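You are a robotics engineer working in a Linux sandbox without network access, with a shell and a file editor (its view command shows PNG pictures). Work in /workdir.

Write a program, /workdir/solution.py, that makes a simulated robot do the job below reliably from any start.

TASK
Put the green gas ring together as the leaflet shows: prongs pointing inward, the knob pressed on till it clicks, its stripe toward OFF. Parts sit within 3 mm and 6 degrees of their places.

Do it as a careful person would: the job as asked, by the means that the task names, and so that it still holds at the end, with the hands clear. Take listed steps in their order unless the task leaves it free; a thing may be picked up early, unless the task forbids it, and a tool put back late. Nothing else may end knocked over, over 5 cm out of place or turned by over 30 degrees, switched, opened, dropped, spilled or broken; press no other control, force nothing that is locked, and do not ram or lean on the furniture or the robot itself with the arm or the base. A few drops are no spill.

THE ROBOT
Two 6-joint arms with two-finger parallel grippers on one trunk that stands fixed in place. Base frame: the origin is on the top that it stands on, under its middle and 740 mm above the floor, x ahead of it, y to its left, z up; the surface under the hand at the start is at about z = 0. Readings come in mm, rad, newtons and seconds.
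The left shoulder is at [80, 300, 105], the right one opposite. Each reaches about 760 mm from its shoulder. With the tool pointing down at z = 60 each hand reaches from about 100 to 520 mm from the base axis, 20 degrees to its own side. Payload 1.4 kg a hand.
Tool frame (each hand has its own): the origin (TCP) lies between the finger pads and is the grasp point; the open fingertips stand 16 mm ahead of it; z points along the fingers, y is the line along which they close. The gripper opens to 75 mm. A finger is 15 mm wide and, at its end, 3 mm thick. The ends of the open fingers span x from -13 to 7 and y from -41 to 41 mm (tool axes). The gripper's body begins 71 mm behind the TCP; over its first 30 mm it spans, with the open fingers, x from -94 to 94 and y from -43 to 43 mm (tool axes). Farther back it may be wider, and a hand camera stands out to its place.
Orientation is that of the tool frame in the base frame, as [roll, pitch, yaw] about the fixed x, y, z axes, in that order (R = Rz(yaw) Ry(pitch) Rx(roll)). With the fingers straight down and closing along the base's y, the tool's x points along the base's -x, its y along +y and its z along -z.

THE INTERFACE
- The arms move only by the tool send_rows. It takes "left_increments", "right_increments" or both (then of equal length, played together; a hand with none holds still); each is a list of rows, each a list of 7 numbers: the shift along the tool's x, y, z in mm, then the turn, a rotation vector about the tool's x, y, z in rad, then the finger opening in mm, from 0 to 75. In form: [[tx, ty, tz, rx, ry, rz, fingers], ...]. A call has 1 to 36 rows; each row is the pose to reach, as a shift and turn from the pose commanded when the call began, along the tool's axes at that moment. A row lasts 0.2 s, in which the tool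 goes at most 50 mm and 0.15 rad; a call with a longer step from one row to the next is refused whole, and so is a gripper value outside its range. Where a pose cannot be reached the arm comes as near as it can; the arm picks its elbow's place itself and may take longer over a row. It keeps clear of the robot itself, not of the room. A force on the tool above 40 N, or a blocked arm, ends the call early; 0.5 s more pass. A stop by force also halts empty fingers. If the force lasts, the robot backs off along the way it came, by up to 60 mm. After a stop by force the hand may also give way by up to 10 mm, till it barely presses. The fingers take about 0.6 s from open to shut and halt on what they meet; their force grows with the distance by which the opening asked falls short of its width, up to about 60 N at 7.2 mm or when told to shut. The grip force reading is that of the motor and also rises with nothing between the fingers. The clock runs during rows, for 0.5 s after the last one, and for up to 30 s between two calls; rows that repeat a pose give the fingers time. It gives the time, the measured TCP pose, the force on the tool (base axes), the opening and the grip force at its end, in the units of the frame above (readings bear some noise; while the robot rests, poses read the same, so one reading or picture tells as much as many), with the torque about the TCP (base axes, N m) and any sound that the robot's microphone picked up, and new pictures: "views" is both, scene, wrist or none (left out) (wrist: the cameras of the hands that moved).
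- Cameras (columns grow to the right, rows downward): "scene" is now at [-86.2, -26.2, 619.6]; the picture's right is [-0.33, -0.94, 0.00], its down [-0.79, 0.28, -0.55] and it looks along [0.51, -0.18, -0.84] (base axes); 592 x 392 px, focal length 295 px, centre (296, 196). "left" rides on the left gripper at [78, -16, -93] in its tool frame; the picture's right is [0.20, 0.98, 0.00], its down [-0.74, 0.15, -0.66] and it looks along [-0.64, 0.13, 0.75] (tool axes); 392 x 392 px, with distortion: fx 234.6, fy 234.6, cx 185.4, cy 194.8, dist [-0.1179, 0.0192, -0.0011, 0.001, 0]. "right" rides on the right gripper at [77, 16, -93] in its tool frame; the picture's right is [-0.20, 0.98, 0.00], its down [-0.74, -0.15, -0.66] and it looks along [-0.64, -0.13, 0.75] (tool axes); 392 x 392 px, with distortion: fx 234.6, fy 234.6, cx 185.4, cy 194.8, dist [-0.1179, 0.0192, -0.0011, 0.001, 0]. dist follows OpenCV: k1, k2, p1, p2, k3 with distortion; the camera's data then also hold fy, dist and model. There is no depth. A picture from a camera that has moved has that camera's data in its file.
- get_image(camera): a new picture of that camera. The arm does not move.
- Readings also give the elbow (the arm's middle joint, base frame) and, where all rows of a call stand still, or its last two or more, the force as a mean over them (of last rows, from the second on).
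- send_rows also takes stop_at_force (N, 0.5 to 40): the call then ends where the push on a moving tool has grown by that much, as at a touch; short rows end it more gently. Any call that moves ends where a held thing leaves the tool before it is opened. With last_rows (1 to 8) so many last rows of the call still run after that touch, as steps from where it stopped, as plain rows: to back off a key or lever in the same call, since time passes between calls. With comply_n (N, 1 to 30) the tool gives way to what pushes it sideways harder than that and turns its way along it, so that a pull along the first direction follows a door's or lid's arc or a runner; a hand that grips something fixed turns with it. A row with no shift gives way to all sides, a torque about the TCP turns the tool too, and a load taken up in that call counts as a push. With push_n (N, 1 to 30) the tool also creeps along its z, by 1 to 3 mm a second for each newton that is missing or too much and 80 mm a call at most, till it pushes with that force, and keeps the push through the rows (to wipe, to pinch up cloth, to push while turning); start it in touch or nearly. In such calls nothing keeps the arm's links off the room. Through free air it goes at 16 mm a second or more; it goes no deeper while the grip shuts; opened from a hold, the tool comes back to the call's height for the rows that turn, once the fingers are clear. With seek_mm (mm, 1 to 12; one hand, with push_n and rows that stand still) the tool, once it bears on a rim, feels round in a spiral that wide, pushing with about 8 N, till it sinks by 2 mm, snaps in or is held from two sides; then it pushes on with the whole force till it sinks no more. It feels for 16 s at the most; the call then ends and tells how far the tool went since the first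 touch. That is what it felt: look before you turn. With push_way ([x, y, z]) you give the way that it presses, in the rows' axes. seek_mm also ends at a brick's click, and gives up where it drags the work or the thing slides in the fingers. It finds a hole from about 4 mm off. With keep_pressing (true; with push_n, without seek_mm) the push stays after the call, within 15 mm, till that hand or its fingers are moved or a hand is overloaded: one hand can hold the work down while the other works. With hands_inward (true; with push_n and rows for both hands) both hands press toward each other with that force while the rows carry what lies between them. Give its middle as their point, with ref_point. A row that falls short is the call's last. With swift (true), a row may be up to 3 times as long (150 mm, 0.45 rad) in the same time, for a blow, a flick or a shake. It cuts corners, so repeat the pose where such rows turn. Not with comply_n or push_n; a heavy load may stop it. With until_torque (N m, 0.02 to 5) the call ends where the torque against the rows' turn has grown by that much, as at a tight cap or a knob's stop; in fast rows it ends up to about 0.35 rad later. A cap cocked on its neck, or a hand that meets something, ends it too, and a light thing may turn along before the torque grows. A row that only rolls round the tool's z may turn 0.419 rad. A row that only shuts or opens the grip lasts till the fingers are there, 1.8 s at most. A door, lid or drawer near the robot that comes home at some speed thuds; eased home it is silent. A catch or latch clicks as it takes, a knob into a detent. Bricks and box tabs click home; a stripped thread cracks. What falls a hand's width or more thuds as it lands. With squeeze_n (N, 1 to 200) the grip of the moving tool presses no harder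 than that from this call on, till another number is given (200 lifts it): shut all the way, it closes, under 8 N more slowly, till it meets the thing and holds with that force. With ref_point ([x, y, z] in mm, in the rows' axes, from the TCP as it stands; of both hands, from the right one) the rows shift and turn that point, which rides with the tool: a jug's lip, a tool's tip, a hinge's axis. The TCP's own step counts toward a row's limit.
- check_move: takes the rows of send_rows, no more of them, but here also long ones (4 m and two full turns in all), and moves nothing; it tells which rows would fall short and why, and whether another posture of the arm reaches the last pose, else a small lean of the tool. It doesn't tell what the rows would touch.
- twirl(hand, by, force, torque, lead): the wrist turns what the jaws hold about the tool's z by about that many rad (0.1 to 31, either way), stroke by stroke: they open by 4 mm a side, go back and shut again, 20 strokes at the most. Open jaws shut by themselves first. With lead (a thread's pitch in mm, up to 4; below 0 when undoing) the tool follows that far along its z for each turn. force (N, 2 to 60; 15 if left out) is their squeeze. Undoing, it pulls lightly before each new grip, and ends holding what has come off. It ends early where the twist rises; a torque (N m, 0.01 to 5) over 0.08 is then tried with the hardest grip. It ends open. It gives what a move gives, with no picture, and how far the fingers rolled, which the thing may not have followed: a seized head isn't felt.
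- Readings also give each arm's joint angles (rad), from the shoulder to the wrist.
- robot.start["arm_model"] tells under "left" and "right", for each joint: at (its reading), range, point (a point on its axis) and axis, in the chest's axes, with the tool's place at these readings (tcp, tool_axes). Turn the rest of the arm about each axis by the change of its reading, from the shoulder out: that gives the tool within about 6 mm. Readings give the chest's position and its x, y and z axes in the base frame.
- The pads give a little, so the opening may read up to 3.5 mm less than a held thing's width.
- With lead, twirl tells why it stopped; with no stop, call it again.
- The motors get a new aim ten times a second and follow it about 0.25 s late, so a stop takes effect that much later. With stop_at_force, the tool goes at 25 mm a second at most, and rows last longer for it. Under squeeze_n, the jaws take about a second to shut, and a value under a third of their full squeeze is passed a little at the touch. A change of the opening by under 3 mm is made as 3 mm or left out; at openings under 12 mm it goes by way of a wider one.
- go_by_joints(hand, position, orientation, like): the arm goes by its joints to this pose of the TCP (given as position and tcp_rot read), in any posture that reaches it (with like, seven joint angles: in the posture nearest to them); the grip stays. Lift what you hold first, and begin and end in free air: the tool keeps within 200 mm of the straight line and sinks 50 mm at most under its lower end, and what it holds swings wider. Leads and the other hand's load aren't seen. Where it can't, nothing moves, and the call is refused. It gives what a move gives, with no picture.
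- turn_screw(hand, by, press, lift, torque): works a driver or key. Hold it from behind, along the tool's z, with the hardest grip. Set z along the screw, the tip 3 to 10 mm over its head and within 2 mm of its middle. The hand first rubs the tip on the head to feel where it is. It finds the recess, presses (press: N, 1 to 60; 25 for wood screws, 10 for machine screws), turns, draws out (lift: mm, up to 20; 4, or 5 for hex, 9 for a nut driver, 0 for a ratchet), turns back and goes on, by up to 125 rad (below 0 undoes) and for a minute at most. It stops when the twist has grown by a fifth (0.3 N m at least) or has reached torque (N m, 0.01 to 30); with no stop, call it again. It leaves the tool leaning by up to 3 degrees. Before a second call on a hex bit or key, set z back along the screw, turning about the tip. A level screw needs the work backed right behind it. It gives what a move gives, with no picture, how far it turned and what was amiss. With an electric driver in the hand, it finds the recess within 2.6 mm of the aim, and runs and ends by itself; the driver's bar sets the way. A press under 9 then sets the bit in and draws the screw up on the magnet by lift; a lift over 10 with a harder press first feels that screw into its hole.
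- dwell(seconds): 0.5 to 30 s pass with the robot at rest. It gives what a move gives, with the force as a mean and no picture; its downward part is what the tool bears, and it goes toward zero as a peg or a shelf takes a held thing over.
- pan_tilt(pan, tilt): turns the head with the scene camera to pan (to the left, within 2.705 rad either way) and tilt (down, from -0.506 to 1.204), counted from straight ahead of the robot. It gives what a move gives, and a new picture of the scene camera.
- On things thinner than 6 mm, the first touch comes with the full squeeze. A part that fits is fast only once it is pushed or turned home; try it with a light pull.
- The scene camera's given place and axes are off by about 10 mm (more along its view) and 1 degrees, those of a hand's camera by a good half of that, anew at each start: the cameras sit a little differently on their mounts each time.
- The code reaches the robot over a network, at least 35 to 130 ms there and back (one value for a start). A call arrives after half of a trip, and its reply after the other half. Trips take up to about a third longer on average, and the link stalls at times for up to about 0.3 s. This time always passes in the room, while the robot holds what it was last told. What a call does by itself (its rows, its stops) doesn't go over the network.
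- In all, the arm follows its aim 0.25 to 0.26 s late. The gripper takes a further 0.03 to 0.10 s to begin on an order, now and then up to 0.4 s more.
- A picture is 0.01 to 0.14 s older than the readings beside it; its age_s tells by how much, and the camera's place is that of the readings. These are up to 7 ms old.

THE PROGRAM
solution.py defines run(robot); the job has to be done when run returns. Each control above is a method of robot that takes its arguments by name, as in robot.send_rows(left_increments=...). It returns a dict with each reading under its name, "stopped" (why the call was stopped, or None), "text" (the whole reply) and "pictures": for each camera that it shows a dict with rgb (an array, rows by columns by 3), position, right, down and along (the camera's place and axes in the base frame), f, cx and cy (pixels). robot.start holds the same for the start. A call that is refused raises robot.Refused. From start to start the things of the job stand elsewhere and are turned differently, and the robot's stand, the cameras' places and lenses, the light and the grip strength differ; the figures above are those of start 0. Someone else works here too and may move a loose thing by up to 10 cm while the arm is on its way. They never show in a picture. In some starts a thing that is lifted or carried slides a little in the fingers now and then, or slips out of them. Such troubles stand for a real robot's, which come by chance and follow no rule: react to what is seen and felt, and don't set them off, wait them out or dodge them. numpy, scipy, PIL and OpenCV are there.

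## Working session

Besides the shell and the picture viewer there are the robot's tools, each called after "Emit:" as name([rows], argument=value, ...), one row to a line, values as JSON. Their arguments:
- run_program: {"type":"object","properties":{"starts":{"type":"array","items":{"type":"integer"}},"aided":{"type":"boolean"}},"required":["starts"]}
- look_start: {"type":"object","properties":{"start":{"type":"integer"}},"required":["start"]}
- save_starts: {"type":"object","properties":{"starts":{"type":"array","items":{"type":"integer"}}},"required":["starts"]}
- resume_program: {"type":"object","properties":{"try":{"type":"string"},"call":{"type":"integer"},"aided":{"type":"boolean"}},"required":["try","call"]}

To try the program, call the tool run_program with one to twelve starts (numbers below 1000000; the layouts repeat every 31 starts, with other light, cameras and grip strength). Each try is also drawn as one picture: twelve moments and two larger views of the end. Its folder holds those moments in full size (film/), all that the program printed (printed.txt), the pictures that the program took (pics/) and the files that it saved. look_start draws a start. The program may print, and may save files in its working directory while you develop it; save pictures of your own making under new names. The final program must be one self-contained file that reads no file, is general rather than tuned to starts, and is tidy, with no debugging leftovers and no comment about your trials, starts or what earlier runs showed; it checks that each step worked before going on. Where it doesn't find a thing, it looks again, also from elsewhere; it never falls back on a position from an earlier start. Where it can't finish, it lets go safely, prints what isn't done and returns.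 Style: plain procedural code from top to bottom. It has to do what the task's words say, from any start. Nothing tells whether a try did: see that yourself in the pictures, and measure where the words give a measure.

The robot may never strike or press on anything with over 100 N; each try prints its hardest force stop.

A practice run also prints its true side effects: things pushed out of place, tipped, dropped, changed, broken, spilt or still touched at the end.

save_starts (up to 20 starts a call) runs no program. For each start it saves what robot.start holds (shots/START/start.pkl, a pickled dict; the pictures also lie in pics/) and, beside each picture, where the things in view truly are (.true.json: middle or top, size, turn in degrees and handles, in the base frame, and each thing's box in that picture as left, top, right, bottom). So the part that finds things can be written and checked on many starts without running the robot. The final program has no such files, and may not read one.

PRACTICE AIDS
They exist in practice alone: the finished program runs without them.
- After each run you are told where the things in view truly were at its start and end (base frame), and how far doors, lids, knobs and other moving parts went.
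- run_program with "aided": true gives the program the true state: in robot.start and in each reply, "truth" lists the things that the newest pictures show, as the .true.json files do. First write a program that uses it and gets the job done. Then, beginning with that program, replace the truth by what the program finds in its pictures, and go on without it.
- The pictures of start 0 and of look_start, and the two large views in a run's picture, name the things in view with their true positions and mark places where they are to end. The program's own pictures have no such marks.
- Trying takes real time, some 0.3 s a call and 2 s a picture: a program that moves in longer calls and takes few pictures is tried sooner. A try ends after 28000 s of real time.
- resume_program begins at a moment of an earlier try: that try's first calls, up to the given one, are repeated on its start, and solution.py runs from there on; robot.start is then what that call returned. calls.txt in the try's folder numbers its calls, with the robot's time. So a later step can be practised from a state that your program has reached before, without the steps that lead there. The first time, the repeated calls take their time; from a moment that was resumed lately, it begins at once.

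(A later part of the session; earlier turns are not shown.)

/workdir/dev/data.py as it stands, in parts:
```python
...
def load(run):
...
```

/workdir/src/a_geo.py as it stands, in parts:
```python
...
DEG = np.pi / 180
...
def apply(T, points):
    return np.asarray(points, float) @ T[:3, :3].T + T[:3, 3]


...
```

```bash
cd /workdir/src; cat d_shapes.py g_room.py; cat ../dev/hook.py ../dev/t5.py ../dev/v0.py ../dev/q46.py
```

```text
FINGER = [(-62, 7, -72, 26, 4), (-47, 7, -62, 22.6, 3.2), (-11, 7, -28.7, 7.5, 0.85), (16, 7, -5.2, 2.8, 0)]


@cache
def fingers_shape(opening):
    """Each row of FINGER is a section: z, front x, back x, and the outer and inner y from the pad."""
    loops = [[(front, inner, z), (front, outer, z), (back, min(outer, inner + 3), z), (back, inner, z)]
             for z, front, back, outer, inner in FINGER]
    loops = np.array(loops + [[(0, 1.5, 16)] * 4]) + [0, opening / 2, 0]
    return joined([loft(side, [-1] * 4, [0, 0.5, 1, 1, 0]) for side in (loops, loops[:, ::-1] * [1, -1, 1])],
                  mix=GREY, plain=True)


GREY = (0.33, 0.34, 0.33)
PLATE_TOP, SOCKET_DEPTH, SPINDLE_X, LEAFLET_LEAN = 57.4, 14.1, -112.4, 0.468
SOCKETS = [pose(R=rz(a * DEG)) @ pose([88.3, 0, 0]) for a in (45, -45, 135, -135)]


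def stove_shape():
    plate = loft([oblong(-143.1, 103, 103, z, 14.8, 5) for z in (8, PLATE_TOP)] + [level(np.zeros((24, 2)), PLATE_TOP)],
                 [0, 0], [0, 0.5, 0], 4)
    socket = loft([oblong(-15.2, 15.2, 7, PLATE_TOP, 2.5, 2), oblong(-15.2, 15.2, 7, 70.7, 2.5, 2),
                   oblong(-11.7, 11.7, 3.43, 70.7, 0.3, 2), oblong(-11.7, 11.7, 3.43, PLATE_TOP, 0.3, 2)],
                  [0, 0, -1], [0, 0.3, 1, 0])
    collar = turned([(20, PLATE_TOP, 0, 0), (20, 74, 0.3, 0), (12.8, 74, 1, -1), (12.8, PLATE_TOP, 0, 0)])
    boss = turned([(8.3, PLATE_TOP, 0, 0), (8.3, 60.4, 0.5, 0), (0, 60.4, 0, 0)], 24)
    spindle = turned([(2.93, 60.4, 1, -1), (2.93, 68.9, 1, -1), (0, 68.9, 0, 0)], 16)
    return joined([plate, collar, moved(joined([boss, spindle]), pose([SPINDLE_X, 0, 0]))]
                  + [moved(socket, T) for T in SOCKETS], mix=(0.1, 0.3, 0.6))


def dish_shape():
    return joined([turned([(60.3, 0, 0.5, -1), (66, 16.5, 1, -1), (62.5, 19, 0.5, -1), (58.85, 3.2, 0.3, -1),
                           (20.2, 0.8, 1, -1), (20.2, 0, 1, -1)], 64)], mix=(1, 0, 0))


def head_shape():
    return joined([turned([(12.3, 0, 0.3, 0), (12.3, 14.1, 0, 0), (27, 14.1, 0.5, 0), (27, 25, 1, 0), (18.1, 25, 0.5, 0),
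                           (18.1, 31, 0.5, 0), (15.2, 31, 1, -1), (8.8, 20, 0.3, -2), (8.8, 0, 0, 0)])], mix=GREY)


def ring_shape():
    return joined([turned([(27, 0, 1, -1), (27, 13.4, 1, -1), (18.7, 13.4, 1, -1), (18.7, 0, 1, -1)])],
                  mix=(-0.5, -0.5, 1), plain=True)


def cap_shape():
    return joined([turned([(18, 0, 0.3, -1), (18, 6.7, 0, -1), (28.5, 6.7, 1, -1), (28.5, 14.7, 1, -1),
                           (26.2, 17, 1, -1), (0, 17, 0, -1)])], mix=GREY)


def knob_shape():
    """The white stripe lies on the +x half of the fin. Disc and fin have rounded upper edges."""
    rounding = [(1 - np.cos(a), 1 - np.sin(a)) for a in np.linspace(0, np.pi / 2, 4)]
    disc = turned([(16.8, 0, 1, -1)] + [(16.8 - 1.5 * a, 11.2 - 1.5 * b, 1, -1) for a, b in rounding] + [(0, 11.2, 0, -1)], 32)
    sections = [(0, 11.2)] + [(1.8 * a, 26.9 - 1.8 * b) for a, b in rounding]
    fin = loft([oblong(inset - 16.4, 16.4 - inset, 5.2 - inset, z, 1.9 - inset, 3) for inset, z in sections]
               + [oblong(1.7, 14.7, 1.5, 26.9, 0.01, 3), level(np.tile([8.2, 0], (16, 1)), 26.9)],
               [-1] * 5 + [1], [0, 1, 1, 1, 1, 1.5, 0], 1.5)
    return joined([disc, fin], mix=GREY)


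PRONG_OUTLINE = np.array([(-10.8, 0), (10.8, 0), (10.8, 55), (51.1, 63.8), (51.1, 68), (-4.6, 68), (-10.8, 57.8)])


def prong_shape():
    """The leg stands on the origin and the arm points along +x."""
    spine = np.array([(0, 8), (0, 8), (2, 60), (47, 66), (47, 66), (2, 60), (2, 60)])
    plate = loft([level(spine, -2.95), level(PRONG_OUTLINE, -2.95), level(PRONG_OUTLINE, 2.95), level(spine, 2.95)],
                 [-1, -1, -1], [0, 1, 1, 0])
    return joined([moved(plate, pose(R=rx(np.pi / 2)))], mix=(1, 0, 0))


SLOT_PITCH = 40
SLOTS = [pose([0, k * SLOT_PITCH, 10]) for k in (1.5, 0.5, -0.5, -1.5)]


def rack_shape():
    board = loft([oblong(-33.4, 33.4, 77.1, z) for z in (0, 8.8)] + [level(np.zeros((8, 2)), 8.8)], [0, 0], [0.3, 0.5, 0], 3)
    holder = loft([oblong(-16.2, 16.2, 8.6, z, 2.5, 2) for z in (-1.2, 14)]
                  + [oblong(-12, 12, 4, z, 0.3, 2) for z in (14, 0)], [0, 0, -1], [0, 0.2, 0.2, 0])
    return joined([board] + [moved(holder, T) for T in SLOTS], mix=(1, 0, 0))


def leaflet_shape():
    """The sheet's lower edge lies on the y axis, and it leans toward +x. Its last two drawings show as dark patches."""
    def patch(outline, z, tone):
        return loft([level(outline, z), level(np.tile(np.mean(outline, axis=0), (len(outline), 1)), z)], [tone], [1, 0], 4)

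    sheet = loft([oblong(0, 297, 210, 0), oblong(0, 297, 210, 0.5), level(np.tile([150, 0], (8, 1)), 0.5)], [0, 0], [0, 1, 0], 8)
    drawings = [[(12, -162), (77, -162), (77, -108), (12, -108)], [(12, -2), (46, -47), (60, -47), (76, -2), (47, 51), (33, 51)]]
    return moved(joined([sheet] + [patch(outline, 1, -1) for outline in drawings], mix=GREY), pose(R=ry(LEAFLET_LEAN - np.pi / 2)))


# ---------------------------------------------------------------------------
# What the arms must keep clear of: boxes by name
# ---------------------------------------------------------------------------

MAST = pose([38, 0, 0], ry(-0.38))

obstacles, room = {}, {}


def box(T, low, high):
    return inv(T @ pose(np.add(low, high) / 2)), np.subtract(high, low) / 2


def bounds(shape):
    corners = shape["triangles"].reshape(-1, 3)
    return corners.min(0), corners.max(0)


def begin_room():
    obstacles.clear()
    room.clear()
    room["kit"] = []
    obstacles["table"] = box(np.eye(4), [-2000, -2000, -100], [2000, 2000, 0])
    obstacles["mast"] = box(MAST, [-100, -45, 60], [15, 45, 700])
    obstacles["mast's foot"] = box(np.eye(4), [-120, -50, 0], [20, 50, 110])
    for hand in SIDE:
        obstacles[hand] = box(flat(*foot(hand)[:2]), [-36, -40, 0], [36, 40, 140])


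def leaning_box(T, right, left):
    """A leaflet and its stand, from the pose of its lower edge."""
    return box(T @ pose(R=ry(LEAFLET_LEAN)), [0, right, -50], [130, left, 297])


def fence(frame, back, right, left):
    """Puts up the wall, and keeps the arms high beside the kit, where other things and their leaflets stand."""
    obstacles["wall"] = box(frame, [back + 150, -3000, 0], [back + 900, 3000, 1500])
    for side, edge in (("right side", right), ("left side", left)):
        s = np.sign(edge)
        for layer, start, height in (("low", 45, 55), ("tall", 150, 140)):
            obstacles[side, layer] = box(frame @ pose([0, edge + s * (start + 500), 0]), [-900, -500, 0], [900, 500, height])
        sheet = leaning_box(frame @ pose([50, s * (max(abs(edge) + 30, 430) + 230), 0]), -230, 230)
        obstacles.pop((side, "leaflet"), None)
        if gaps(np.array([foot(hand) for hand in SIDE]), 150, [sheet])[0] > 0:
            obstacles[side, "leaflet"] = sheet


@cache
def gripper_balls(hand, opening=None):
    """The gripper's body, the camera on its stalk and any fingers but for their tips, as rows of x, y, z and radius."""
    balls = [(x, y, z, 2) for x in np.linspace(-92, 10, 5) for y in np.linspace(-43, 43, 5) for z in (-73, -101)]
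    balls += [(85, -18 * SIDE[hand], -103, 22), (45, -12 * SIDE[hand], -130, 20), (-CRANK, 0, -125, 45)]
    for z, front, back, outer, _ in FINGER[:3] if opening is not None else []:
        for s in (-1, 1):
            balls += [(front, s * (opening / 2 + outer), z, 0), ((front + back) / 2, s * (opening + outer) / 2, z, 2),
                      (back, s * (opening / 2 + 3), z, 2)]
    return np.array(balls)


def tip_balls(opening):
    return np.array([(0, s * (opening / 2 + 1), 12, 5) for s in (-1, 1)])


def shape_balls(shape, T):
    points = apply(T, shape["edges"][::max(1, len(shape["edges"]) // 60), :3])
    return np.c_[points, np.zeros(len(points))]


def gaps(points, radii, boxes):
    """How far the nearest of these balls is from each box."""
    frames, halves = np.array([b[0] for b in boxes]), np.array([b[1] for b in boxes])
    outside = np.abs(points @ frames[:, :3, :3].transpose(0, 2, 1) + frames[:, None, :3, 3]) - halves[:, None]
    return (norm(np.maximum(outside, 0)) + np.minimum(outside.max(2), 0) - radii).min(1)


def arm_gaps(hand, q, balls, boxes):
    """The gaps of the forearm, the wrist and of balls that ride with the tool, at these readings."""
    (_, elbow, wrist, roller), T = links(hand, q + belief["mean"][OFFSETS[hand]])
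    points = np.vstack([apply(T, balls[:, :3]), np.linspace(elbow, wrist, 5), roller])
    return gaps(points, np.r_[balls[:, 3], [45] * 6], boxes)


def fold_gap(hand, q, opening):
    """How far the gripper and forearm are from where the robot would stop them for its upper arm, the pedestals and the mast."""
    (shoulder, elbow, wrist, _), T = links(hand, q)
    balls = np.array([(82, -19 * SIDE[hand], -119, 39), (-43, 0, -156, 54), (-26, 0, -80, 66)]
                     + [(x, s * (opening / 2 + y), z, r) for s in (-1, 1)
                        for x, y, z, r in ((1, 16, -60, 36), (-43, -10, -63, 62), (-1, 1, -6, 35))])
    points, along = apply(T, balls[:, :3]), unit(elbow - shoulder)
    nearest = shoulder + np.clip((points - shoulder) @ along, 0, UPPER_ARM)[:, None] * along
    return min((norm(points - nearest) - balls[:, 3]).min() - 22, gaps(points, balls[:, 3], BODY).min(),
               gaps(np.linspace(elbow, wrist, 9), 75, BODY[-1:])[0])


BODY = [box(flat(*foot(hand)[:2]), [-x, -y, 0], [x, y, z]) for x, y, z in ((14, 80, 54), (17, 17, 135)) for hand in SIDE]
BODY += [box(np.eye(4), [-20, -20, 0], [20, 20, 63]), box(MAST, [0, -4, 0], [0, 4, 700])]


import pickle,time,copy
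np.set_printoptions(precision=2, suppress=True, linewidth=200)
SHAPES={};LOG=[];SHOTS=[];TXT=open('trace.txt','w')
def trace(*a):
    def f(x):
        if isinstance(x,np.ndarray) and x.shape==(6,):return str(x/[1,1,1,DEG,DEG,DEG])
        if isinstance(x,list) and x and isinstance(x[0],str):return ' | '.join(l for l in x if not l.startswith(('left_','right_','chest','head pan','time_s','truth')) and 'picture' not in l)[:400]
        if isinstance(x,(float,np.floating)):return '%.2f'%x
        return str(x)
    if a[0]=='SETBACK':LOG.append(copy.deepcopy(dict(why=str(a[1]),things=things,obstacles=obstacles,belief=belief,room=room,now={k:v for k,v in now.items() if k!='robot'})))
    print('%.0f #%d'%(now['reading']['time_s'],len(SHOTS)-1),*map(f,a),file=TXT,flush=True)
_snap=snap
def snap(hand):
    s=_snap(hand);s['n']=len(SHOTS);h=now['held'].get(hand)
    SHOTS.append(dict(shot={k:v for k,v in s.items()},fits=[],truth=TRUTH[0],tool=tool(hand),held=h and dict(name=h['name'],pose=h['pose']),t=now['reading']['time_s']))
    if h and TRUTH[0]:
        c=apply(tool(hand)@h['pose'],sum(bounds(h['shape']))/2)
        ts=[t for t in TRUTH[0] if h['name'].split()[0] in t['name'].replace('gas ring','')]
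        if ts:
            t=min(ts,key=lambda t:norm(c-t['centre']));trace('   true',apply(inv(tool(hand)),t['centre']).round(1),(t['centre']-c).round(1),t.get('tilt'),t.get('yaw'),reading(hand,'gripper_width'))
    return s
TRUTH=[None];T0=time.time();CAP=2300;MAXSET=7
class Abort(Exception):pass
class Spy:
    def __init__(s,r):s.r=r;s.Refused=r.Refused;s.start=r.start;TRUTH[0]=r.start.get('truth')
    def __getattr__(s,k):
        def f(**kw):
            if time.time()-T0>CAP or now.get('setbacks',0)>=MAXSET:raise Abort()
            x=getattr(s.r,k)(**kw)
            if x.get('truth'):TRUTH[0]=x['truth']
            if 'reading' in now and any(w in x['text'] for w in ('sound','heard','click','thud')):trace('SOUND',k,x['text'].split('\n'),[q for q in x if not q.startswith(('left','right'))])
            return x
        return f
_locate=locate
def locate(shot,shape,guess,cov,blockers=(),**k):
    f=_locate(shot,shape,guess,cov,blockers,**k)
    if 'camera' in shot and 'tries' in k:return f
    if 'n' in shot:SHOTS[shot['n']]['fits'].append(dict(shape=SHAPES.setdefault((len(shape['edges']),float(shape['edges'][:,:3].sum())),shape),free=np.packbits(shot['free']),guess=guess,cov=cov,blockers=[b.astype(np.float32) for b in blockers],fit=f,C=camera_of(shot) if 'hand' in shot else None))
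    trace('   fit',len(shape['edges']),*(('None',) if f is None else (f['share'],f['merit'],int(f['amount']),twist_to(guess,f['pose']))))
    return f
def dump(): pickle.dump(dict(log=LOG,shots=SHOTS),open('log.pkl','wb'))
_take_aim=take_aim
def take_aim(hand):
    r=now['reading']
    if r.get('stopped') or 'out of reach' in r['text']:trace('STOP',r.get('stopped'),r['text'].split('\n'))
    _take_aim(hand)
_in_reach=in_reach
def in_reach(hand,aims):
    ok=_in_reach(hand,aims)
    if not ok:trace('  no reach',hand,inverse(hand,aims[-1]).round(2).tolist(),len(aims),now['why'][:200])
    return ok
_run=run
_survey=survey
def survey():
    S=_survey()
    for s in S[:6]:s['n']=len(SHOTS);SHOTS.append(dict(shot=dict(s),fits=[],t=now['reading']['time_s']))
    return S
_find=find
def find(name):
    trace('FIND',name);_find(name);trace('FOUND',name,where(name)[:2,3].round(),round(yaw_of(where(name))/DEG))
_find_stove=find_stove
def find_stove():
    trace('FIND stove');_find_stove();trace('FOUND stove',' '.join('%s %.0f,%.0f'%(n[:2],*where(n)[:2,3]) for n in things if not things[n]['on']))
def run(robot):
    global T0
    T0=time.time()
    try:_run(Spy(robot))
    except Abort:print('aborted',round(time.time()-T0))
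    finally:
        trace('real',round(time.time()-T0),'cpu',round(time.process_time()))
        LOG.append(copy.deepcopy(dict(why='end',things=things,obstacles=obstacles,belief=belief,room=room,now={k:v for k,v in now.items() if k!='robot'})));dump()
import pickle,time,glob
for f in sorted(glob.glob('/workdir/src/*.py')): exec(compile(open(f).read(),f,'exec'))
from data import load,save,grid,ortho
def trace(*a):pass
np.set_printoptions(precision=2, suppress=True, linewidth=200)
def draw(shot,items,sc=3,box=None):
    im=cv2.resize(shot['rgb'],None,fx=sc,fy=sc,interpolation=cv2.INTER_CUBIC)
    for it in items:
        shape,T=it[:2]
        if len(it)>3 and it[3] is not None:shot=dict(shot,free=np.unpackbits(it[3])[:shot['free'].size].reshape(shot['free'].shape)>0)
        e=visible_edges(shot,shape,T,it[2] if len(it)>2 else ())
        if not len(e['points']):continue
        uv=project(shot,apply(T,e['points']))
        for (u,v),s in zip(uv,e['sign']):
            cv2.circle(im,(int(round((u+.5)*sc-.5)),int(round((v+.5)*sc-.5))),1 if sc>2 else 0,(255,0,0) if s else (0,255,0),-1)
    if box is not None: im=im[max(0,int(box[1]*sc)):int(box[3]*sc),max(0,int(box[0]*sc)):int(box[2]*sc)]
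    return np.ascontiguousarray(im)
def ba(build,P,free,obs,reaches=(3,3,2,2,1.5,1.5),pw=0.05,verbose=True):
    """obs: dicts with shot,T,guess,prior,blockers(optional),group(optional: shared object pose given C cam pose)"""
    P={k:v+(np.random.rand()*.01 if k in free else 0) for k,v in P.items()}
    for reach in reaches:
        M=build(P);dM=[]
        for k in free:
            for e in (1e-4,-1e-4):
                M2=build({**P,k:P[k]+e})
                if M2['edges'].shape==M['edges'].shape:break
            dM.append((M2['edges'][:,:3]-M['edges'][:,:3])/e)
        dM=np.stack(dM,-1);n=len(free)
        Z=[]
        for o in obs:
            e=visible_edges(o['shot'],M,o['T'],o.get('blockers',()))
            if len(e['index'])<10:continue
            off,clear,J=match_edges(o['shot'],M,e,o['T'],reach)
            Jp=(J[:,:3,None]*dM[e['index']]).sum(1)
            Z.append([o,off,clear*e['weight'],J,Jp,np.zeros(6),e['weight'].sum()])
        dp=np.zeros(n)
        for it in range(4):
            H=np.eye(n)*pw;g=np.zeros(n);tmp=[];sh=[]
            for z in Z:
                o,off,c,J,Jp,st,am=z
                miss=off-J@st-Jp@dp;w=c/(1+(miss/(.4*reach))**2)**2
                A=np.linalg.inv((J.T*w)@J+o['prior']);B=(J.T*w)@Jp;b=(J.T*w)@off+o['prior']@twist_to(o['T'],o['guess'])
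                H+=(Jp.T*w)@Jp-B.T@A@B;g+=(Jp.T*w)@off-B.T@A@b;tmp.append((A,B,b))
                o['share']=(c*np.exp(-.5*(miss/.7)**2)).sum()/am;sh.append(o['share'])
                o['info']=(J.T*w)@J
            dp=np.linalg.solve(H,g)
            for z,(A,B,b) in zip(Z,tmp):z[5]=A@(b-B@dp)
        for z in Z:z[0]['T']=nudge(z[0]['T'],z[5])
        for k,d in zip(free,dp):P[k]+=d
        if verbose:print(reach,'share %.3f'%np.mean(sh),'max step %.2f'%abs(dp).max())
    sd=np.sqrt(np.diag(np.linalg.inv(H)))
    print(', '.join(f'{k}={P[k]:.2f}({s:.2f})' for k,s in zip(free,sd)))
    return P
def scatter(x,y,c=None,title='',W=520,H=400):
    x,y=np.asarray(x,float),np.asarray(y,float);im=np.full((H,W,3),255,np.uint8)
    c=np.zeros(len(x)) if c is None else np.asarray(c,float)
    col=cv2.applyColorMap((255*(c-c.min())/(np.ptp(c)+1e-9)).astype(np.uint8)[:,None],cv2.COLORMAP_JET)[:,0,::-1]
    X=lambda v:int(50+(W-60)*(v-x.min())/(np.ptp(x)+1e-9));Y=lambda v:int(H-25-(H-50)*(v-y.min())/(np.ptp(y)+1e-9))
    for k in np.linspace(0,1,6):
        u,v=x.min()+k*np.ptp(x),y.min()+k*np.ptp(y)
        cv2.line(im,(X(u),25),(X(u),H-25),(225,)*3);cv2.line(im,(50,Y(v)),(W-10,Y(v)),(225,)*3)
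        cv2.putText(im,'%.3g'%u,(X(u)-25,H-8),0,.4,(0,0,0));cv2.putText(im,'%.3g'%v,(2,Y(v)),0,.4,(0,0,0))
    for a,b,k in zip(x,y,col):cv2.circle(im,(X(a),Y(b)),2,tuple(map(int,k)),-1)
    cv2.putText(im,title+' c %.3g..%.3g'%(c.min(),c.max()),(50,15),0,.5,(0,0,0));return im

def state(run,k=0):
    S=pickle.load(open(f'/workdir/runs/{run}/log.pkl','rb'))['log'][k]
    for n in ('things','obstacles','belief','now','room'):globals()[n].clear();globals()[n].update(S[n])
    print(S['why'])
from v0 import *
import sys
P=pickle.load(open('/workdir/runs/031_start175/log.pkl','rb'))
for i in (17,30,43,77,90,102):
    x=P['shots'][i];f=x['fits'][0];s=dict(x['shot']);s['free']=np.unpackbits(f['free'])[:s['free'].size].reshape(s['free'].shape)>0
    g,C=f['guess'],f['cov'];print(i,'sd',np.sqrt(np.diag(C))/[1,1,1,DEG,DEG,DEG],[round(k['fit']['share'],2) for k in x['fits']])
    best=x['fits'][-1]['fit']
    for it in range(4):
        b=locate(s,f['shape'],best['pose'],spread(5,5,5,2.5,2.5,2.5),tries=12)
        if b['share']>best['share']:best=b
    t=twist_to(g,best['pose']);print('   best',round(best['share'],2),t/[1,1,1,DEG,DEG,DEG],'maha',np.sqrt(t@np.linalg.solve(C,t)))
    for k in (1,2,4,8):
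        t0=time.time();b=locate(s,f['shape'],g,C*k,tries=8);print('     x',k,round(b['share'],2),'%.1fs'%(time.time()-t0),end='')
    print()
S=P['log'][-1];print(S['belief']['mean'][:24].reshape(4,6)/np.array([[DEG]*6,[1,1,1,DEG,DEG,DEG]]*2))
```

```bash
cd /workdir/dev; export OMP_NUM_THREADS=1 OPENBLAS_NUM_THREADS=1; python3 q46.py; grep -v "^\S* \S*      " ../runs/031_start175/trace.txt | head -120 | cut -c1-170
```

```text
17 sd [14.78 12.41  6.47  1.72  1.85  3.4 ] [np.float64(0.27), np.float64(0.4), np.float64(0.41)]
   best 0.52 [-22.28  23.87  15.41   5.62  -2.8    0.1 ] maha 6.4709628257536975
     x 1 0.27 0.3s     x 2 0.41 0.3s     x 4 0.29 0.3s     x 8 0.3 0.3s
30 sd [15.43 11.61  6.93  1.68  2.42  2.97] [np.float64(0.34), np.float64(0.37)]
   best 0.51 [-21.63  22.04  16.73   5.37  -2.79   0.44] maha 6.384202200199157
     x 1 0.34 0.3s     x 2 0.46 0.3s     x 4 0.48 0.4s     x 8 0.31 0.4s
43 sd [14.54 12.8   6.98  1.96  1.94  3.1 ] [np.float64(0.39), np.float64(0.43)]
   best 0.57 [-30.84  23.35  16.09   5.57  -1.3    0.17] maha 7.716332835383226
     x 1 0.39 0.3s     x 2 0.43 0.3s     x 4 0.46 0.4s     x 8 0.57 0.4s
77 sd [13.62 12.49  7.08  2.44  1.6   2.85] [np.float64(0.23), np.float64(0.3), np.float64(0.32)]
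   best 0.37 [-31.66  26.15  15.17   5.5   -1.16  -0.5 ] maha 7.021516941874877
     x 1 0.24 0.7s     x 2 0.26 0.6s     x 4 0.2 0.6s     x 8 0.31 0.7s
90 sd [3.21 2.37 2.3  0.44 0.64 0.46] [np.float64(0.13), np.float64(0.13)]
   best 0.4 [18.35 -6.12 11.49  2.21 -4.7   1.34] maha 9.145057234845272
     x 1 0.12 0.2s     x 2 0.17 0.4s     x 4 0.38 0.6s     x 8 0.4 0.7s
102 sd [3.67 3.26 2.12 0.47 0.52 0.62] [np.float64(0.31), np.float64(0.31)]
   best 0.5 [12.11  5.19  8.93  2.8  -4.3   1.63] maha 11.180328426062832
     x 1 0.35 0.5s     x 2 0.44 0.5s     x 4 0.49 0.3s     x 8 0.5 0.4s
[[ 0.39 -0.18 -1.04 -3.09  3.71 -0.87]
 [-5.18  4.12 -3.54  0.14  0.15 -0.19]
 [-4.52  0.78  0.21 -0.13  0.51 -6.64]
 [-0.6  -0.77 -0.88  0.16 -0.04 -0.16]]
8 #-1 FIND stove
38 #7   stove [73, 75, 75, 68, 73, 75]
38 #7   leaflet [472.1 205.7]
73 #8    fit 692 0.85 0.84 211 [ 1.7   4.68  4.86 -0.05 -0.05  0.22]
75 #9    fit 692 0.88 0.88 228 [-0.25  0.03  0.3   0.01 -0.05  0.02]
83 #10    fit 4160 0.61 0.57 356 [-25.24  -9.9   -1.83  -1.88   5.62   0.86]
90 #11    fit 4160 0.55 0.54 300 [ 0.23 -0.59 -2.36  0.24  0.17 -0.29]
95 #12    fit 4160 0.61 0.60 290 [-0.41  0.51 -0.64  0.02  0.36  0.5 ]
98 #13    fit 4160 0.60 0.59 333 [-0.21  1.89 -1.43  0.24  0.08  0.22]
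98 #13 FOUND stove st 300,175 le 472,206 ra 258,-20 kn 369,6 ca 80,-79 di 363,400 ri -15,225 he 160,392
101 #14   leaflet [479.24 195.52]
101 #14 FIND rack
111 #15    fit 692 0.92 0.92 220 [-1.23  0.45 -0.57 -0.12 -0.12 -0.  ]
113 #16    fit 692 0.92 0.92 219 [-0.33 -0.1   0.55  0.   -0.03  0.06]
123 #17    fit 4160 0.27 0.25 293 [-26.34  20.26   7.13   1.84   0.74   0.16]
123 #17    fit 4160 0.40 0.39 296 [ 2.11  0.82  5.52  0.64 -0.73 -0.73]
123 #17    fit 4160 0.41 0.40 294 [ 0.49 -0.05  0.52 -0.03 -0.54  0.02]
123 #17 SETBACK lost sight of the stove
127 #17 FIND stove
164 #25   stove [74, 73, 76, 74, 73, 76, 66]
186 #26    fit 4160 0.63 0.62 294 [ 7.2  -1.57 -1.77  0.09  0.31 -0.11]
186 #26 FOUND stove st 301,174 le 479,196 ra 258,-20 kn 369,6 ca 80,-79 di 363,400 ri -15,225 he 160,392
186 #26 FIND dish
190 #27   spot dish dish 0.54
190 #27 FOUND dish [384. 384.] 0
190 #27 FIND ring
200 #28    fit 692 0.90 0.89 226 [ 0.18  0.06 -0.09  0.01 -0.    0.  ]
202 #29    fit 692 0.92 0.92 219 [-0.11 -0.04  0.1  -0.   -0.02  0.02]
211 #30    fit 4160 0.34 0.30 350 [-24.35  16.43  17.12   3.8    0.64   2.78]
211 #30    fit 4160 0.37 0.37 350 [-0.22  0.44  0.36  0.37 -0.54 -0.09]
211 #30 SETBACK lost sight of the stove
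215 #30 FIND stove
251 #38   stove [74, 74, 75, 74, 73, 76]
274 #39    fit 4160 0.62 0.62 299 [12.04  0.24 -0.68  0.09  0.2   0.34]
274 #39 FOUND stove st 305,176 le 479,196 ra 258,-20 kn 369,6 ca 80,-79 di 384,384 ri -15,225 he 160,392
274 #39 FIND head
284 #40   spot head head 0.62
284 #40 FOUND head [154. 429.] 0
284 #40 FIND cap
292 #41    fit 692 0.92 0.92 221 [ 0.03  0.03 -0.06 -0.   -0.   -0.  ]
294 #42    fit 692 0.92 0.92 219 [-0.04 -0.02  0.03 -0.   -0.01  0.02]
305 #43    fit 4160 0.39 0.35 356 [-32.    23.9   14.23   3.51   1.35   1.19]
305 #43    fit 4160 0.43 0.42 357 [-1.47 -2.81  1.7  -0.16 -0.29 -0.11]
305 #43 SETBACK lost sight of the stove
308 #43 FIND stove
308 #43   no reach left [0.6, -0.6, 1.97, 1.5, 1.57, 0.0] 19 left hand would fall short: row 18, 19 (row 18: the arm would meet the other arm; short by 7.0 mm and 0.035 r
308 #43   no reach left [0.6, -0.6, 1.97, 1.5, 1.57, 0.0] 20 left hand would fall short: row 18, 19, 20 (row 18: the arm would meet the other arm; short by 7.0 mm and 0.0
308 #43   no reach left [0.6, -0.6, 1.97, 1.5, 1.57, 0.0] 19 left hand would fall short: row 18, 19 (row 18: the arm would meet the other arm; short by 15.0 mm and 0.07 r
340 #51   stove [74, 74, 74, 74, 73, 75]
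364 #52    fit 4160 0.62 0.61 298 [ 8.94 -0.16 -0.79  0.02  0.18 -0.15]
364 #52 FOUND stove st 302,176 le 479,196 ra 258,-20 kn 369,6 ca 80,-79 di 384,384 ri -15,225 he 154,429
364 #52 FIND knob
367 #53   spot knob knob 0.65
367 #53 FOUND knob [374.   1.] 141
379 #54    fit 3712 0.65 0.63 425 [ 0.83  2.04  4.29  0.54 -0.1   0.  ]
379 #54 LEG dish left 1.78 8 3 stove [0. 0.]
384 #55    fit 3712 0.59 0.57 438 [ 0.89  1.72  3.85  0.61  0.19 -0.01]
388 #56    fit 3712 0.62 0.61 442 [-0.18  0.79  4.15  0.45  0.08 -0.01]
392 #57    fit 3712 0.51 0.50 388 [0.49 1.1  3.5  0.35 0.08 0.02]
392 #57    fit 3712 0.52 0.51 388 [-0.02  0.05  0.06  0.14  0.06 -0.02]
392 #57 grip dish [ 1.07  0.84 -0.1  -0.12  0.3  -0.12]
396 #58    true [ 13.4 -45.   21.9] [-17.8  -5.1   1.4] 3 -174.00 4.90
396 #58    fit 3712 0.38 0.35 333 [ 1.38  4.34  4.91 -0.87 -2.91  2.79]
396 #58    fit 3712 0.39 0.37 332 [ 1.21  4.18  5.17 -1.03 -2.83  3.03]
396 #58    held dish 0.38 0.39
401 #59    true [ 15.8 -64.   24.9] [-12.2  -4.2   2.2] 3 116.00 4.90
401 #59    fit 4160 0.47 0.45 106 [-0.25 -4.93  0.34 -0.25  0.07  0.06]
401 #59    fit 4160 0.46 0.46 108 [ 0.05  0.01 -0.03  0.   -0.    0.03]
401 #59    fit 3712 0.52 0.48 321 [ 1.37  4.13  4.96 -1.35 -3.14  2.58]
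401 #59    fit 3712 0.53 0.51 317 [ 1.37  4.12  4.97 -1.41 -3.17  3.19]
401 #59    held dish 0.52 0.53
401 #59 align dish [-5.67  9.19 54.17 -1.02 -2.27  2.89]
405 #60    true [ 17.  -65.9  24.3] [-18.2  -5.6  -2.2] 1 113.00 4.90
405 #60    fit 4160 0.58 0.58 145 [-1.49 -1.84 -0.03 -0.13  0.08  0.19]
405 #60    fit 3712 0.49 0.49 316 [-0.08  0.    0.13 -0.05 -0.07 -0.01]
405 #60    fit 3712 0.49 0.49 316 [-0.12 -0.01  0.18 -0.09 -0.08  0.01]
405 #60    held dish 0.49 0.49
405 #60 align dish [-1.76  1.65 31.09 -0.07  0.65  0.04]
414 #61    true [ 16.6 -66.1  23.9] [-17.9  -5.7  -1.9] 0 113.00 4.90
414 #61    fit 4160 0.63 0.63 156 [-0.48 -1.38  0.03 -0.04  0.09  0.1 ]
414 #61    fit 3712 0.46 0.46 299 [0.   0.02 0.21 0.03 0.01 0.01]
414 #61    fit 3712 0.47 0.47 298 [-0.11 -0.02  0.35  0.02  0.14 -0.02]
414 #61    held dish 0.46 0.47
414 #61 align dish [-0.73 -0.69 20.74 -0.1   0.11 -0.33]
419 #61 sink dish [ 0.08  0.61 10.89  0.1  -0.03 -0.11]
424 #61 sink dish [ 1.37  1.12  2.06  0.16 -0.42 -0.09]
424 #62    true [ 18.1 -66.7  24. ] [-19.3  -6.4  -2.4] 1 113.00 4.90
424 #62    fit 4160 0.56 0.55 160 [ 0.35 -0.92  0.42 -0.13 -0.01 -0.03]
424 #62    fit 3712 0.43 0.43 248 [ 0.1  -0.06  0.23 -0.11  0.03  0.09]
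424 #62    fit 3712 0.33 0.30 238 [-1.12  0.8  -5.01  5.43 -3.11 -1.87]
424 #62    held dish 0.43 0.33
424 #62 after dish [ 1.44  0.37  1.89 -0.   -0.28  0.09]
428 #63    fit 7872 0.36 0.36 667 [-0.7  -0.5  -0.24  0.1   0.31  0.07]
428 #63    fit 7872 0.36 0.36 662 [-0.14  0.02  0.02  0.05  0.07  0.03]
428 #63    fit 3712 0.54 0.54 372 [ 1.15 -0.03  1.91 -0.03 -0.23  0.  ]
428 #63 placed dish 0.54 372 [ 1.15 -0.03  1.91 -0.03 -0.23  0.  ]
435 #64    fit 2880 0.77 0.77 257 [ 2.51  0.17  3.32  0.12  0.03 -0.02]
435 #64 LEG head left 2.07 8 54 stove [0. 0.]
452 #65    fit 2880 0.76 0.75 288 [ 1.17  0.53  3.47  0.29 -0.08 -0.03]
456 #66    fit 2880 0.76 0.75 287 [-0.08  0.67  3.21  0.23 -0.04 -0.01]
461 #67    fit 2880 0.69 0.68 301 [ 0.44  1.28  3.25  0.34 -0.06 -0.01]
461 #67 grip head [ 0.69 -0.91 -0.56  0.18  0.18 -0.04]
466 #68    true [16.2 -8.7  5.8] [-15.9  -8.7  -2. ] 1 132.00 52.90
466 #68    fit 2880 0.57 0.57 233 [ 0.45  0.23  0.72  0.62 -0.27 -0.03]
466 #68    fit 2880 0.44 0.44 223 [ 0.08 -0.01 -1.33 -0.17  2.52  0.  ]
466 #68    held head 0.57 0.44
471 #69    true [18.3 -3.3  4.2] [-17.3  -7.4  -1.6] 1 145.00 52.90
471 #69    fit 7872 0.57 0.57 577 [-1.49 -0.19 -0.03 -0.04  0.32 -0.02]
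471 #69    fit 2880 0.59 0.59 228 [-0.27 -0.01  0.15  0.08  0.33 -0.  ]
471 #69    fit 2880 0.59 0.59 228 [-0.61 -0.03  0.36  0.14  0.64 -0.01]
471 #69    held head 0.59 0.59
471 #69 align head [ 0.12  1.38 60.75  0.17 -0.29 -0.07]
476 #70    true [18.8 -2.8  3.5] [-17.8  -7.   -1. ] 1 145.00 52.90
476 #70    fit 7872 0.52 0.52 594 [-0.59 -1.03  0.91 -0.2   0.05 -0.01]
476 #70    fit 7872 0.52 0.52 594 [-0.07 -0.08  0.05 -0.06  0.03 -0.  ]
476 #70    fit 2880 0.55 0.55 198 [-0.01  0.05  0.05  0.12 -0.03 -0.02]
476 #70    fit 2880 0.56 0.56 200 [ 0.01  0.17  0.11  0.36 -0.13 -0.02]
476 #70    held head 0.55 0.56
476 #70 align head [ 0.5   1.67 27.18  0.51  0.28  0.06]
480 #71    true [18.8 -2.6  3.9] [-17.8  -6.8  -1.5] 0 145.00 52.90
```

```bash
cd /workdir/dev; export OMP_NUM_THREADS=1 OPENBLAS_NUM_THREADS=1; cat > q47.py <<'E'
from v0 import *
import sys,re,os
for d in sorted(glob.glob('/workdir/runs/03[01]_*')+glob.glob('/workdir/runs/029_*')):
    if not os.path.exists(d+'/log.pkl'):continue
    P=pickle.load(open(d+'/log.pkl','rb'));S=P['log'][-1]
    tr=None
    for x in P['shots']:
        for t in x.get('truth') or []:
            if t['name'] in('gas ring','stove','green gas ring') or 'stove' in t['name']:tr=t
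    names={t['name'] for x in P['shots'] for t in (x.get('truth') or [])}
    if tr is None:print(d[-14:],names);continue
    b=S['belief'];m=b['mean'];sd=np.sqrt(np.diag(b['covariance']))
    T=S['things']['stove']['pose'] if 'stove' in S['things'] else np.eye(4)
    print(d[-13:],(np.array(tr['centre'])[:2]-apply(T,[-20,0,0])[:2]).round(1),sd[24:26].round(1),'L',(m[:6]/DEG).round(1),m[6:9].round(1),'R',(m[12:18]/DEG).round(1),m[18:21].round(1))
E
python3 q47.py 2>&1 | cut -c1-220 | head -50
```

```text
s/030_start125 {'iron pot prong', 'drain plate', 'leaflet', 'enamel drip dish', 'brass flame ring', 'gas ring body', 'long side board', 'long board rack', 'burner cap', 'tofu press base', 'gas ring knob', 'support rack',
s/030_start131 {'iron pot prong', 'drain plate', 'leaflet', 'omelette cup', 'enamel drip dish', 'brass flame ring', 'gas ring body', 'tomato cup', 'rubber buffer', 'burner cap', 'support rack', 'gas ring knob', 'bean cup
s/030_start134 {'iron pot prong', 'drain plate', 'leaflet', 'enamel drip dish', 'brass flame ring', 'gas ring body', 'support rack', 'rubber buffer', 'burner cap', 'tofu press base', 'gas ring knob', 'press bar', 'long s
s/030_start137 {'iron pot prong', 'drain plate', 'leaflet', 'support rack', 'enamel drip dish', 'brass flame ring', 'gas ring body', 'tomato cup', 'rubber buffer', 'burner cap', 'tofu press base', 'gas ring knob', 'press
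s/030_start140 {'iron pot prong', 'drain plate', 'leaflet', 'enamel drip dish', 'brass flame ring', 'gas ring body', 'long side board', 'tofu press base', 'burner cap', 'long board rack', 'gas ring knob', 'support rack',
s/030_start142 {'iron pot prong', 'drain plate', 'leaflet', 'support rack', 'enamel drip dish', 'brass flame ring', 'gas ring body', 'long side board', 'tofu press base', 'burner cap', 'long board rack', 'gas ring knob',
s/030_start143 {'iron pot prong', 'drain plate', 'leaflet', 'enamel drip dish', 'brass flame ring', 'gas ring body', 'long side board', 'tofu press base', 'burner cap', 'long board rack', 'gas ring knob', 'support rack',
s/030_start144 {'iron pot prong', 'drain plate', 'leaflet', 'enamel drip dish', 'brass flame ring', 'gas ring body', 'support rack', 'rubber buffer', 'burner cap', 'tofu press base', 'gas ring knob', 'press bar', 'long s
s/030_start149 {'iron pot prong', 'drain plate', 'leaflet', 'support rack', 'enamel drip dish', 'brass flame ring', 'gas ring body', 'long board rack', 'tofu press base', 'burner cap', 'rubber buffer', 'gas ring knob', '
s/030_start151 {'iron pot prong', 'drain plate', 'leaflet', 'omelette cup', 'enamel drip dish', 'brass flame ring', 'gas ring body', 'tomato cup', 'rubber buffer', 'burner cap', 'tofu press base', 'gas ring knob', 'suppo
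s/030_start152 {'iron pot prong', 'drain plate', 'leaflet', 'support rack', 'enamel drip dish', 'brass flame ring', 'gas ring body', 'long side board', 'rubber buffer', 'burner cap', 'tofu press base', 'gas ring knob', '
s/030_start154 {'iron pot prong', 'gas ring body', 'burner cap', 'gas ring knob', 'leaflet', 'tomato cup', 'long side board', 'tofu press base', 'bean cup', 'omelette cup', 'enamel drip dish', 'brass flame ring', 'press 
s/031_start157 {'iron pot prong', 'drain plate', 'leaflet', 'enamel drip dish', 'brass flame ring', 'gas ring body', 'support rack', 'rubber buffer', 'burner cap', 'tofu press base', 'gas ring knob', 'press bar', 'long s
s/031_start158 {'iron pot prong', 'drain plate', 'leaflet', 'enamel drip dish', 'brass flame ring', 'gas ring body', 'support rack', 'rubber buffer', 'burner cap', 'tofu press base', 'gas ring knob', 'press bar', 'long s
s/031_start159 {'iron pot prong', 'drain plate', 'leaflet', 'omelette cup', 'enamel drip dish', 'brass flame ring', 'gas ring body', 'support rack', 'rubber buffer', 'burner cap', 'tomato cup', 'gas ring knob', 'tofu pre
s/031_start163 {'iron pot prong', 'drain plate', 'leaflet', 'support rack', 'enamel drip dish', 'brass flame ring', 'gas ring body', 'tomato cup', 'rubber buffer', 'burner cap', 'tofu press base', 'gas ring knob', 'press
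s/031_start167 {'iron pot prong', 'drain plate', 'leaflet', 'omelette cup', 'enamel drip dish', 'brass flame ring', 'gas ring body', 'tomato cup', 'rubber buffer', 'burner cap', 'support rack', 'gas ring knob', 'tofu pre
s/031_start172 {'iron pot prong', 'drain plate', 'leaflet', 'omelette cup', 'enamel drip dish', 'brass flame ring', 'gas ring body', 'tomato cup', 'support rack', 'burner cap', 'rubber buffer', 'gas ring knob', 'bean cup
s/031_start173 {'iron pot prong', 'drain plate', 'leaflet', 'support rack', 'enamel drip dish', 'brass flame ring', 'gas ring body', 'long side board', 'tofu press base', 'burner cap', 'long board rack', 'gas ring knob',
s/031_start175 {'iron pot prong', 'drain plate', 'leaflet', 'enamel drip dish', 'brass flame ring', 'gas ring body', 'support rack', 'rubber buffer', 'burner cap', 'tofu press base', 'gas ring knob', 'press bar', 'long s
s/031_start176 {'iron pot prong', 'drain plate', 'leaflet', 'omelette cup', 'enamel drip dish', 'brass flame ring', 'gas ring body', 'tomato cup', 'rubber buffer', 'burner cap', 'support rack', 'gas ring knob', 'tofu pre
s/031_start177 {'iron pot prong', 'drain plate', 'leaflet', 'omelette cup', 'enamel drip dish', 'brass flame ring', 'gas ring body', 'tomato cup', 'rubber buffer', 'burner cap', 'tofu press base', 'gas ring knob', 'suppo
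s/031_start179 {'iron pot prong', 'drain plate', 'leaflet', 'support rack', 'enamel drip dish', 'brass flame ring', 'gas ring body', 'long side board', 'tofu press base', 'burner cap', 'rubber buffer', 'gas ring knob', '
s/031_start181 {'iron pot prong', 'drain plate', 'leaflet', 'omelette cup', 'enamel drip dish', 'brass flame ring', 'gas ring body', 'support rack', 'rubber buffer', 'burner cap', 'tomato cup', 'gas ring knob', 'press ba
```

```bash
cd /workdir/dev; export OMP_NUM_THREADS=1 OPENBLAS_NUM_THREADS=1; cat > q47.py <<'E'
from v0 import *
import sys,re,os
E=[]
for d in sorted(glob.glob('/workdir/runs/03[01]_*')):
    if not os.path.exists(d+'/log.pkl'):continue
    P=pickle.load(open(d+'/log.pkl','rb'));S=P['log'][-1]
    tr=None
    for x in P['shots']:
        for t in x.get('truth') or []:
            if 'drip dish' in t['name'] and abs(t['centre'][2]-66)<2:tr=t
    if tr is None or 'stove' not in S['things']:continue
    b=S['belief'];m=b['mean'];sd=np.sqrt(np.diag(b['covariance']))
    T=S['things']['stove']['pose'];e=np.array(tr['centre'])[:2]-T[:2,3];E.append(e)
    print(d[-3:],e.round(1),sd[24:26].round(1),'L',(m[:6]/DEG).round(1),m[6:9].round(1),'R',(m[12:18]/DEG).round(1),m[18:21].round(1))
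print(np.mean(E,0),np.std(E,0))
E
python3 q47.py 2>&1 | cut -c1-180 | head -50
```

```text
125 [ 21.3 -13.8] [0.4 0.4] L [-2.9  0.1 -0.   2.6 -0.9 -2.1] [-1.5 -2.8 -3.4] R [0. 0. 0. 0. 0. 0.] [0. 0. 0.]
131 [0.1 4.3] [0.5 0.5] L [ 0.8  0.5 -0.5 -0.4  0.5  0.7] [-2.2 -1.6 -1.8] R [-1.3  0.5 -0.2  2.2  0.5 -2.9] [ 0.1 -0.4 -1.5]
134 [-2.5  1.9] [0.4 0.4] L [ 0.5  0.8 -0.8  0.1  2.   2.8] [ 2.1 -0.3 14.7] R [-1.   0.1  0.1  1.3 -0.1  2. ] [  0.9  -1.5 -12.1]
137 [ 3.8 -7.2] [0.4 0.5] L [-0.9  0.6 -0.4  2.5  1.6 -0.3] [-2.2 -4.7 -5.7] R [ 2.  -0.4 -0.1 -1.6  1.5  2.2] [ 1.1 -1.3  3.5]
140 [5.7 1.3] [0.4 0.4] L [-1.4  0.1 -0.3  1.7 -2.8  2.1] [-1.  -1.9 -4. ] R [0. 0. 0. 0. 0. 0.] [-6.8  1.3 -1.9]
142 [-2.6 10.9] [0.4 0.4] L [ 0.7  0.2 -0.6  0.8 -3.6  2.3] [7.9 3.3 7.2] R [0. 0. 0. 0. 0. 0.] [6.8 3.1 9.1]
143 [-2.9  2. ] [0.4 0.4] L [-0.7  0.2 -0.5  0.1 -2.1 -0.9] [-4.5  2.5  0.6] R [0. 0. 0. 0. 0. 0.] [-2.  -7.9  0.7]
144 [-11.5   5.6] [0.6 0.7] L [ 3.3 -0.2 -1.  -3.2  3.8 -0.4] [-1.9 -2.5  8.2] R [-3.5  1.4 -0.1  4.   0.6 -1. ] [ 0.2 -5.4  2.5]
149 [-10.8  -2. ] [0.3 0.4] L [-0.7  0.1 -0.7 -2.   0.4  2.8] [-0.1  1.6  4. ] R [0. 0. 0. 0. 0. 0.] [2.7 2.5 6.6]
151 [1.1 2.6] [0.4 0.5] L [ 0.7  0.3 -0.7  0.3  0.5  0.1] [0.  4.5 3.1] R [-0.1  0.2 -0.3  1.3  1.9  1.1] [-3.5 -5.3  6. ]
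152 [ 4.8 -1.2] [0.4 0.5] L [ 0.2  0.3 -0.6  1.7  1.1  0.5] [  0.6   1.8 -11.2] R [0.1 0.2 0.3 2.2 1.5 0.8] [ 0.6 -4.8  9.5]
154 [ 3.4 -6.6] [0.5 0.4] L [-3.1  0.7 -0.1  3.4 -2.3 -0.5] [-0.5  0.3  1.1] R [ 1.1 -0.1 -0.1 -1.2 -1.9  0.4] [  1.8   2.8 -13.7]
157 [ 6.1 -1.6] [0.4 0.5] L [-0.8  0.7 -0.4  2.7 -0.9 -0. ] [2.  3.5 0.3] R [-0.5  0.9 -0.6  2.4 -1.8 -3.8] [2.4 5.3 3.7]
158 [5.6 0.7] [0.4 0.5] L [ 1.1  0.4 -0.4  1.5  2.2 -0.3] [1.  4.7 3.8] R [ 0.8  1.  -0.8  2.3  2.4 -3.9] [-0.2 -1.6 -4.9]
159 [ 6.9 -5.3] [0.4 0.5] L [-1.9  0.8 -0.3  3.5 -1.5 -1.9] [11.  -0.4 -6. ] R [ 0.7 -0.1  0.1  1.   0.5  3. ] [ -0.4  -1.1 -11. ]
163 [ 0.6 -1. ] [0.4 0.5] L [ 0.5  0.3 -0.5  0.8  1.3 -1.2] [ 3.3 -4.1 -9.2] R [ 0.5  1.1 -1.1  1.1  1.7 -1.2] [-0.1 -1.3 -2.8]
167 [2.4 6.9] [0.5 0.5] L [ 1.7  0.1 -0.3 -1.1  1.1  1.4] [-1.7 -3.3 12.1] R [-0.4  0.4  0.1  2.4  2.3 -3. ] [-0.5 -4.7 -5.7]
172 [ 3.1 -0.5] [0.4 0.5] L [0. 0. 0. 0. 0. 0.] [ 4.7  2.6 -4.3] R [ 0.1  0.2 -0.3  1.2  0.5  1.6] [ 4.2 -7.9 -4.4]
173 [0.4 8. ] [0.3 0.4] L [-0.1  0.4 -0.7  1.1 -3.5  2.1] [ 2.7 -0.1 -7.7] R [0. 0. 0. 0. 0. 0.] [0. 0. 0.]
175 [-16.4  -7.3] [1.4 1.7] L [ 0.4 -0.2 -1.  -3.1  3.7 -0.9] [-5.2  4.1 -3.5] R [-4.5  0.8  0.2 -0.1  0.5 -6.6] [-0.6 -0.8 -0.9]
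176 [-4.3 -2.5] [0.4 0.4] L [-1.5  0.6 -0.6  1.5 -0.5  2.2] [ 3.4  4.1 -7.5] R [ 1.   0.3 -0.7 -1.1  0.2 -4.1] [ 2.   1.7 -8.5]
177 [0.7 1.3] [0.4 0.5] L [-1.4  0.3 -0.4  2.  -2.1  3.5] [ -2.2  -0.8 -13.8] R [ 0.9 -0.  -0.2  0.1  1.2 -5.6] [ 2.3 -6.5 18.1]
179 [-11.6   1.5] [0.3 0.4] L [-1.4  0.5 -0.9 -1.6 -2.2  2.5] [-1.1 -3.1  4.6] R [-1.1  0.2  0.2  0.3  0.4 -4.1] [ 5.6 -1.7 -4.6]
181 [1.4 9.7] [0.4 0.4] L [ 1.9 -0.1 -0.2 -1.5  0.1  0.6] [-8.7 -2.1  5.1] R [-1.6  0.4 -0.7  2.2  0.8  0.2] [4.2 0.3 3.2]
[0.2  0.32] [7.54 5.69]
```

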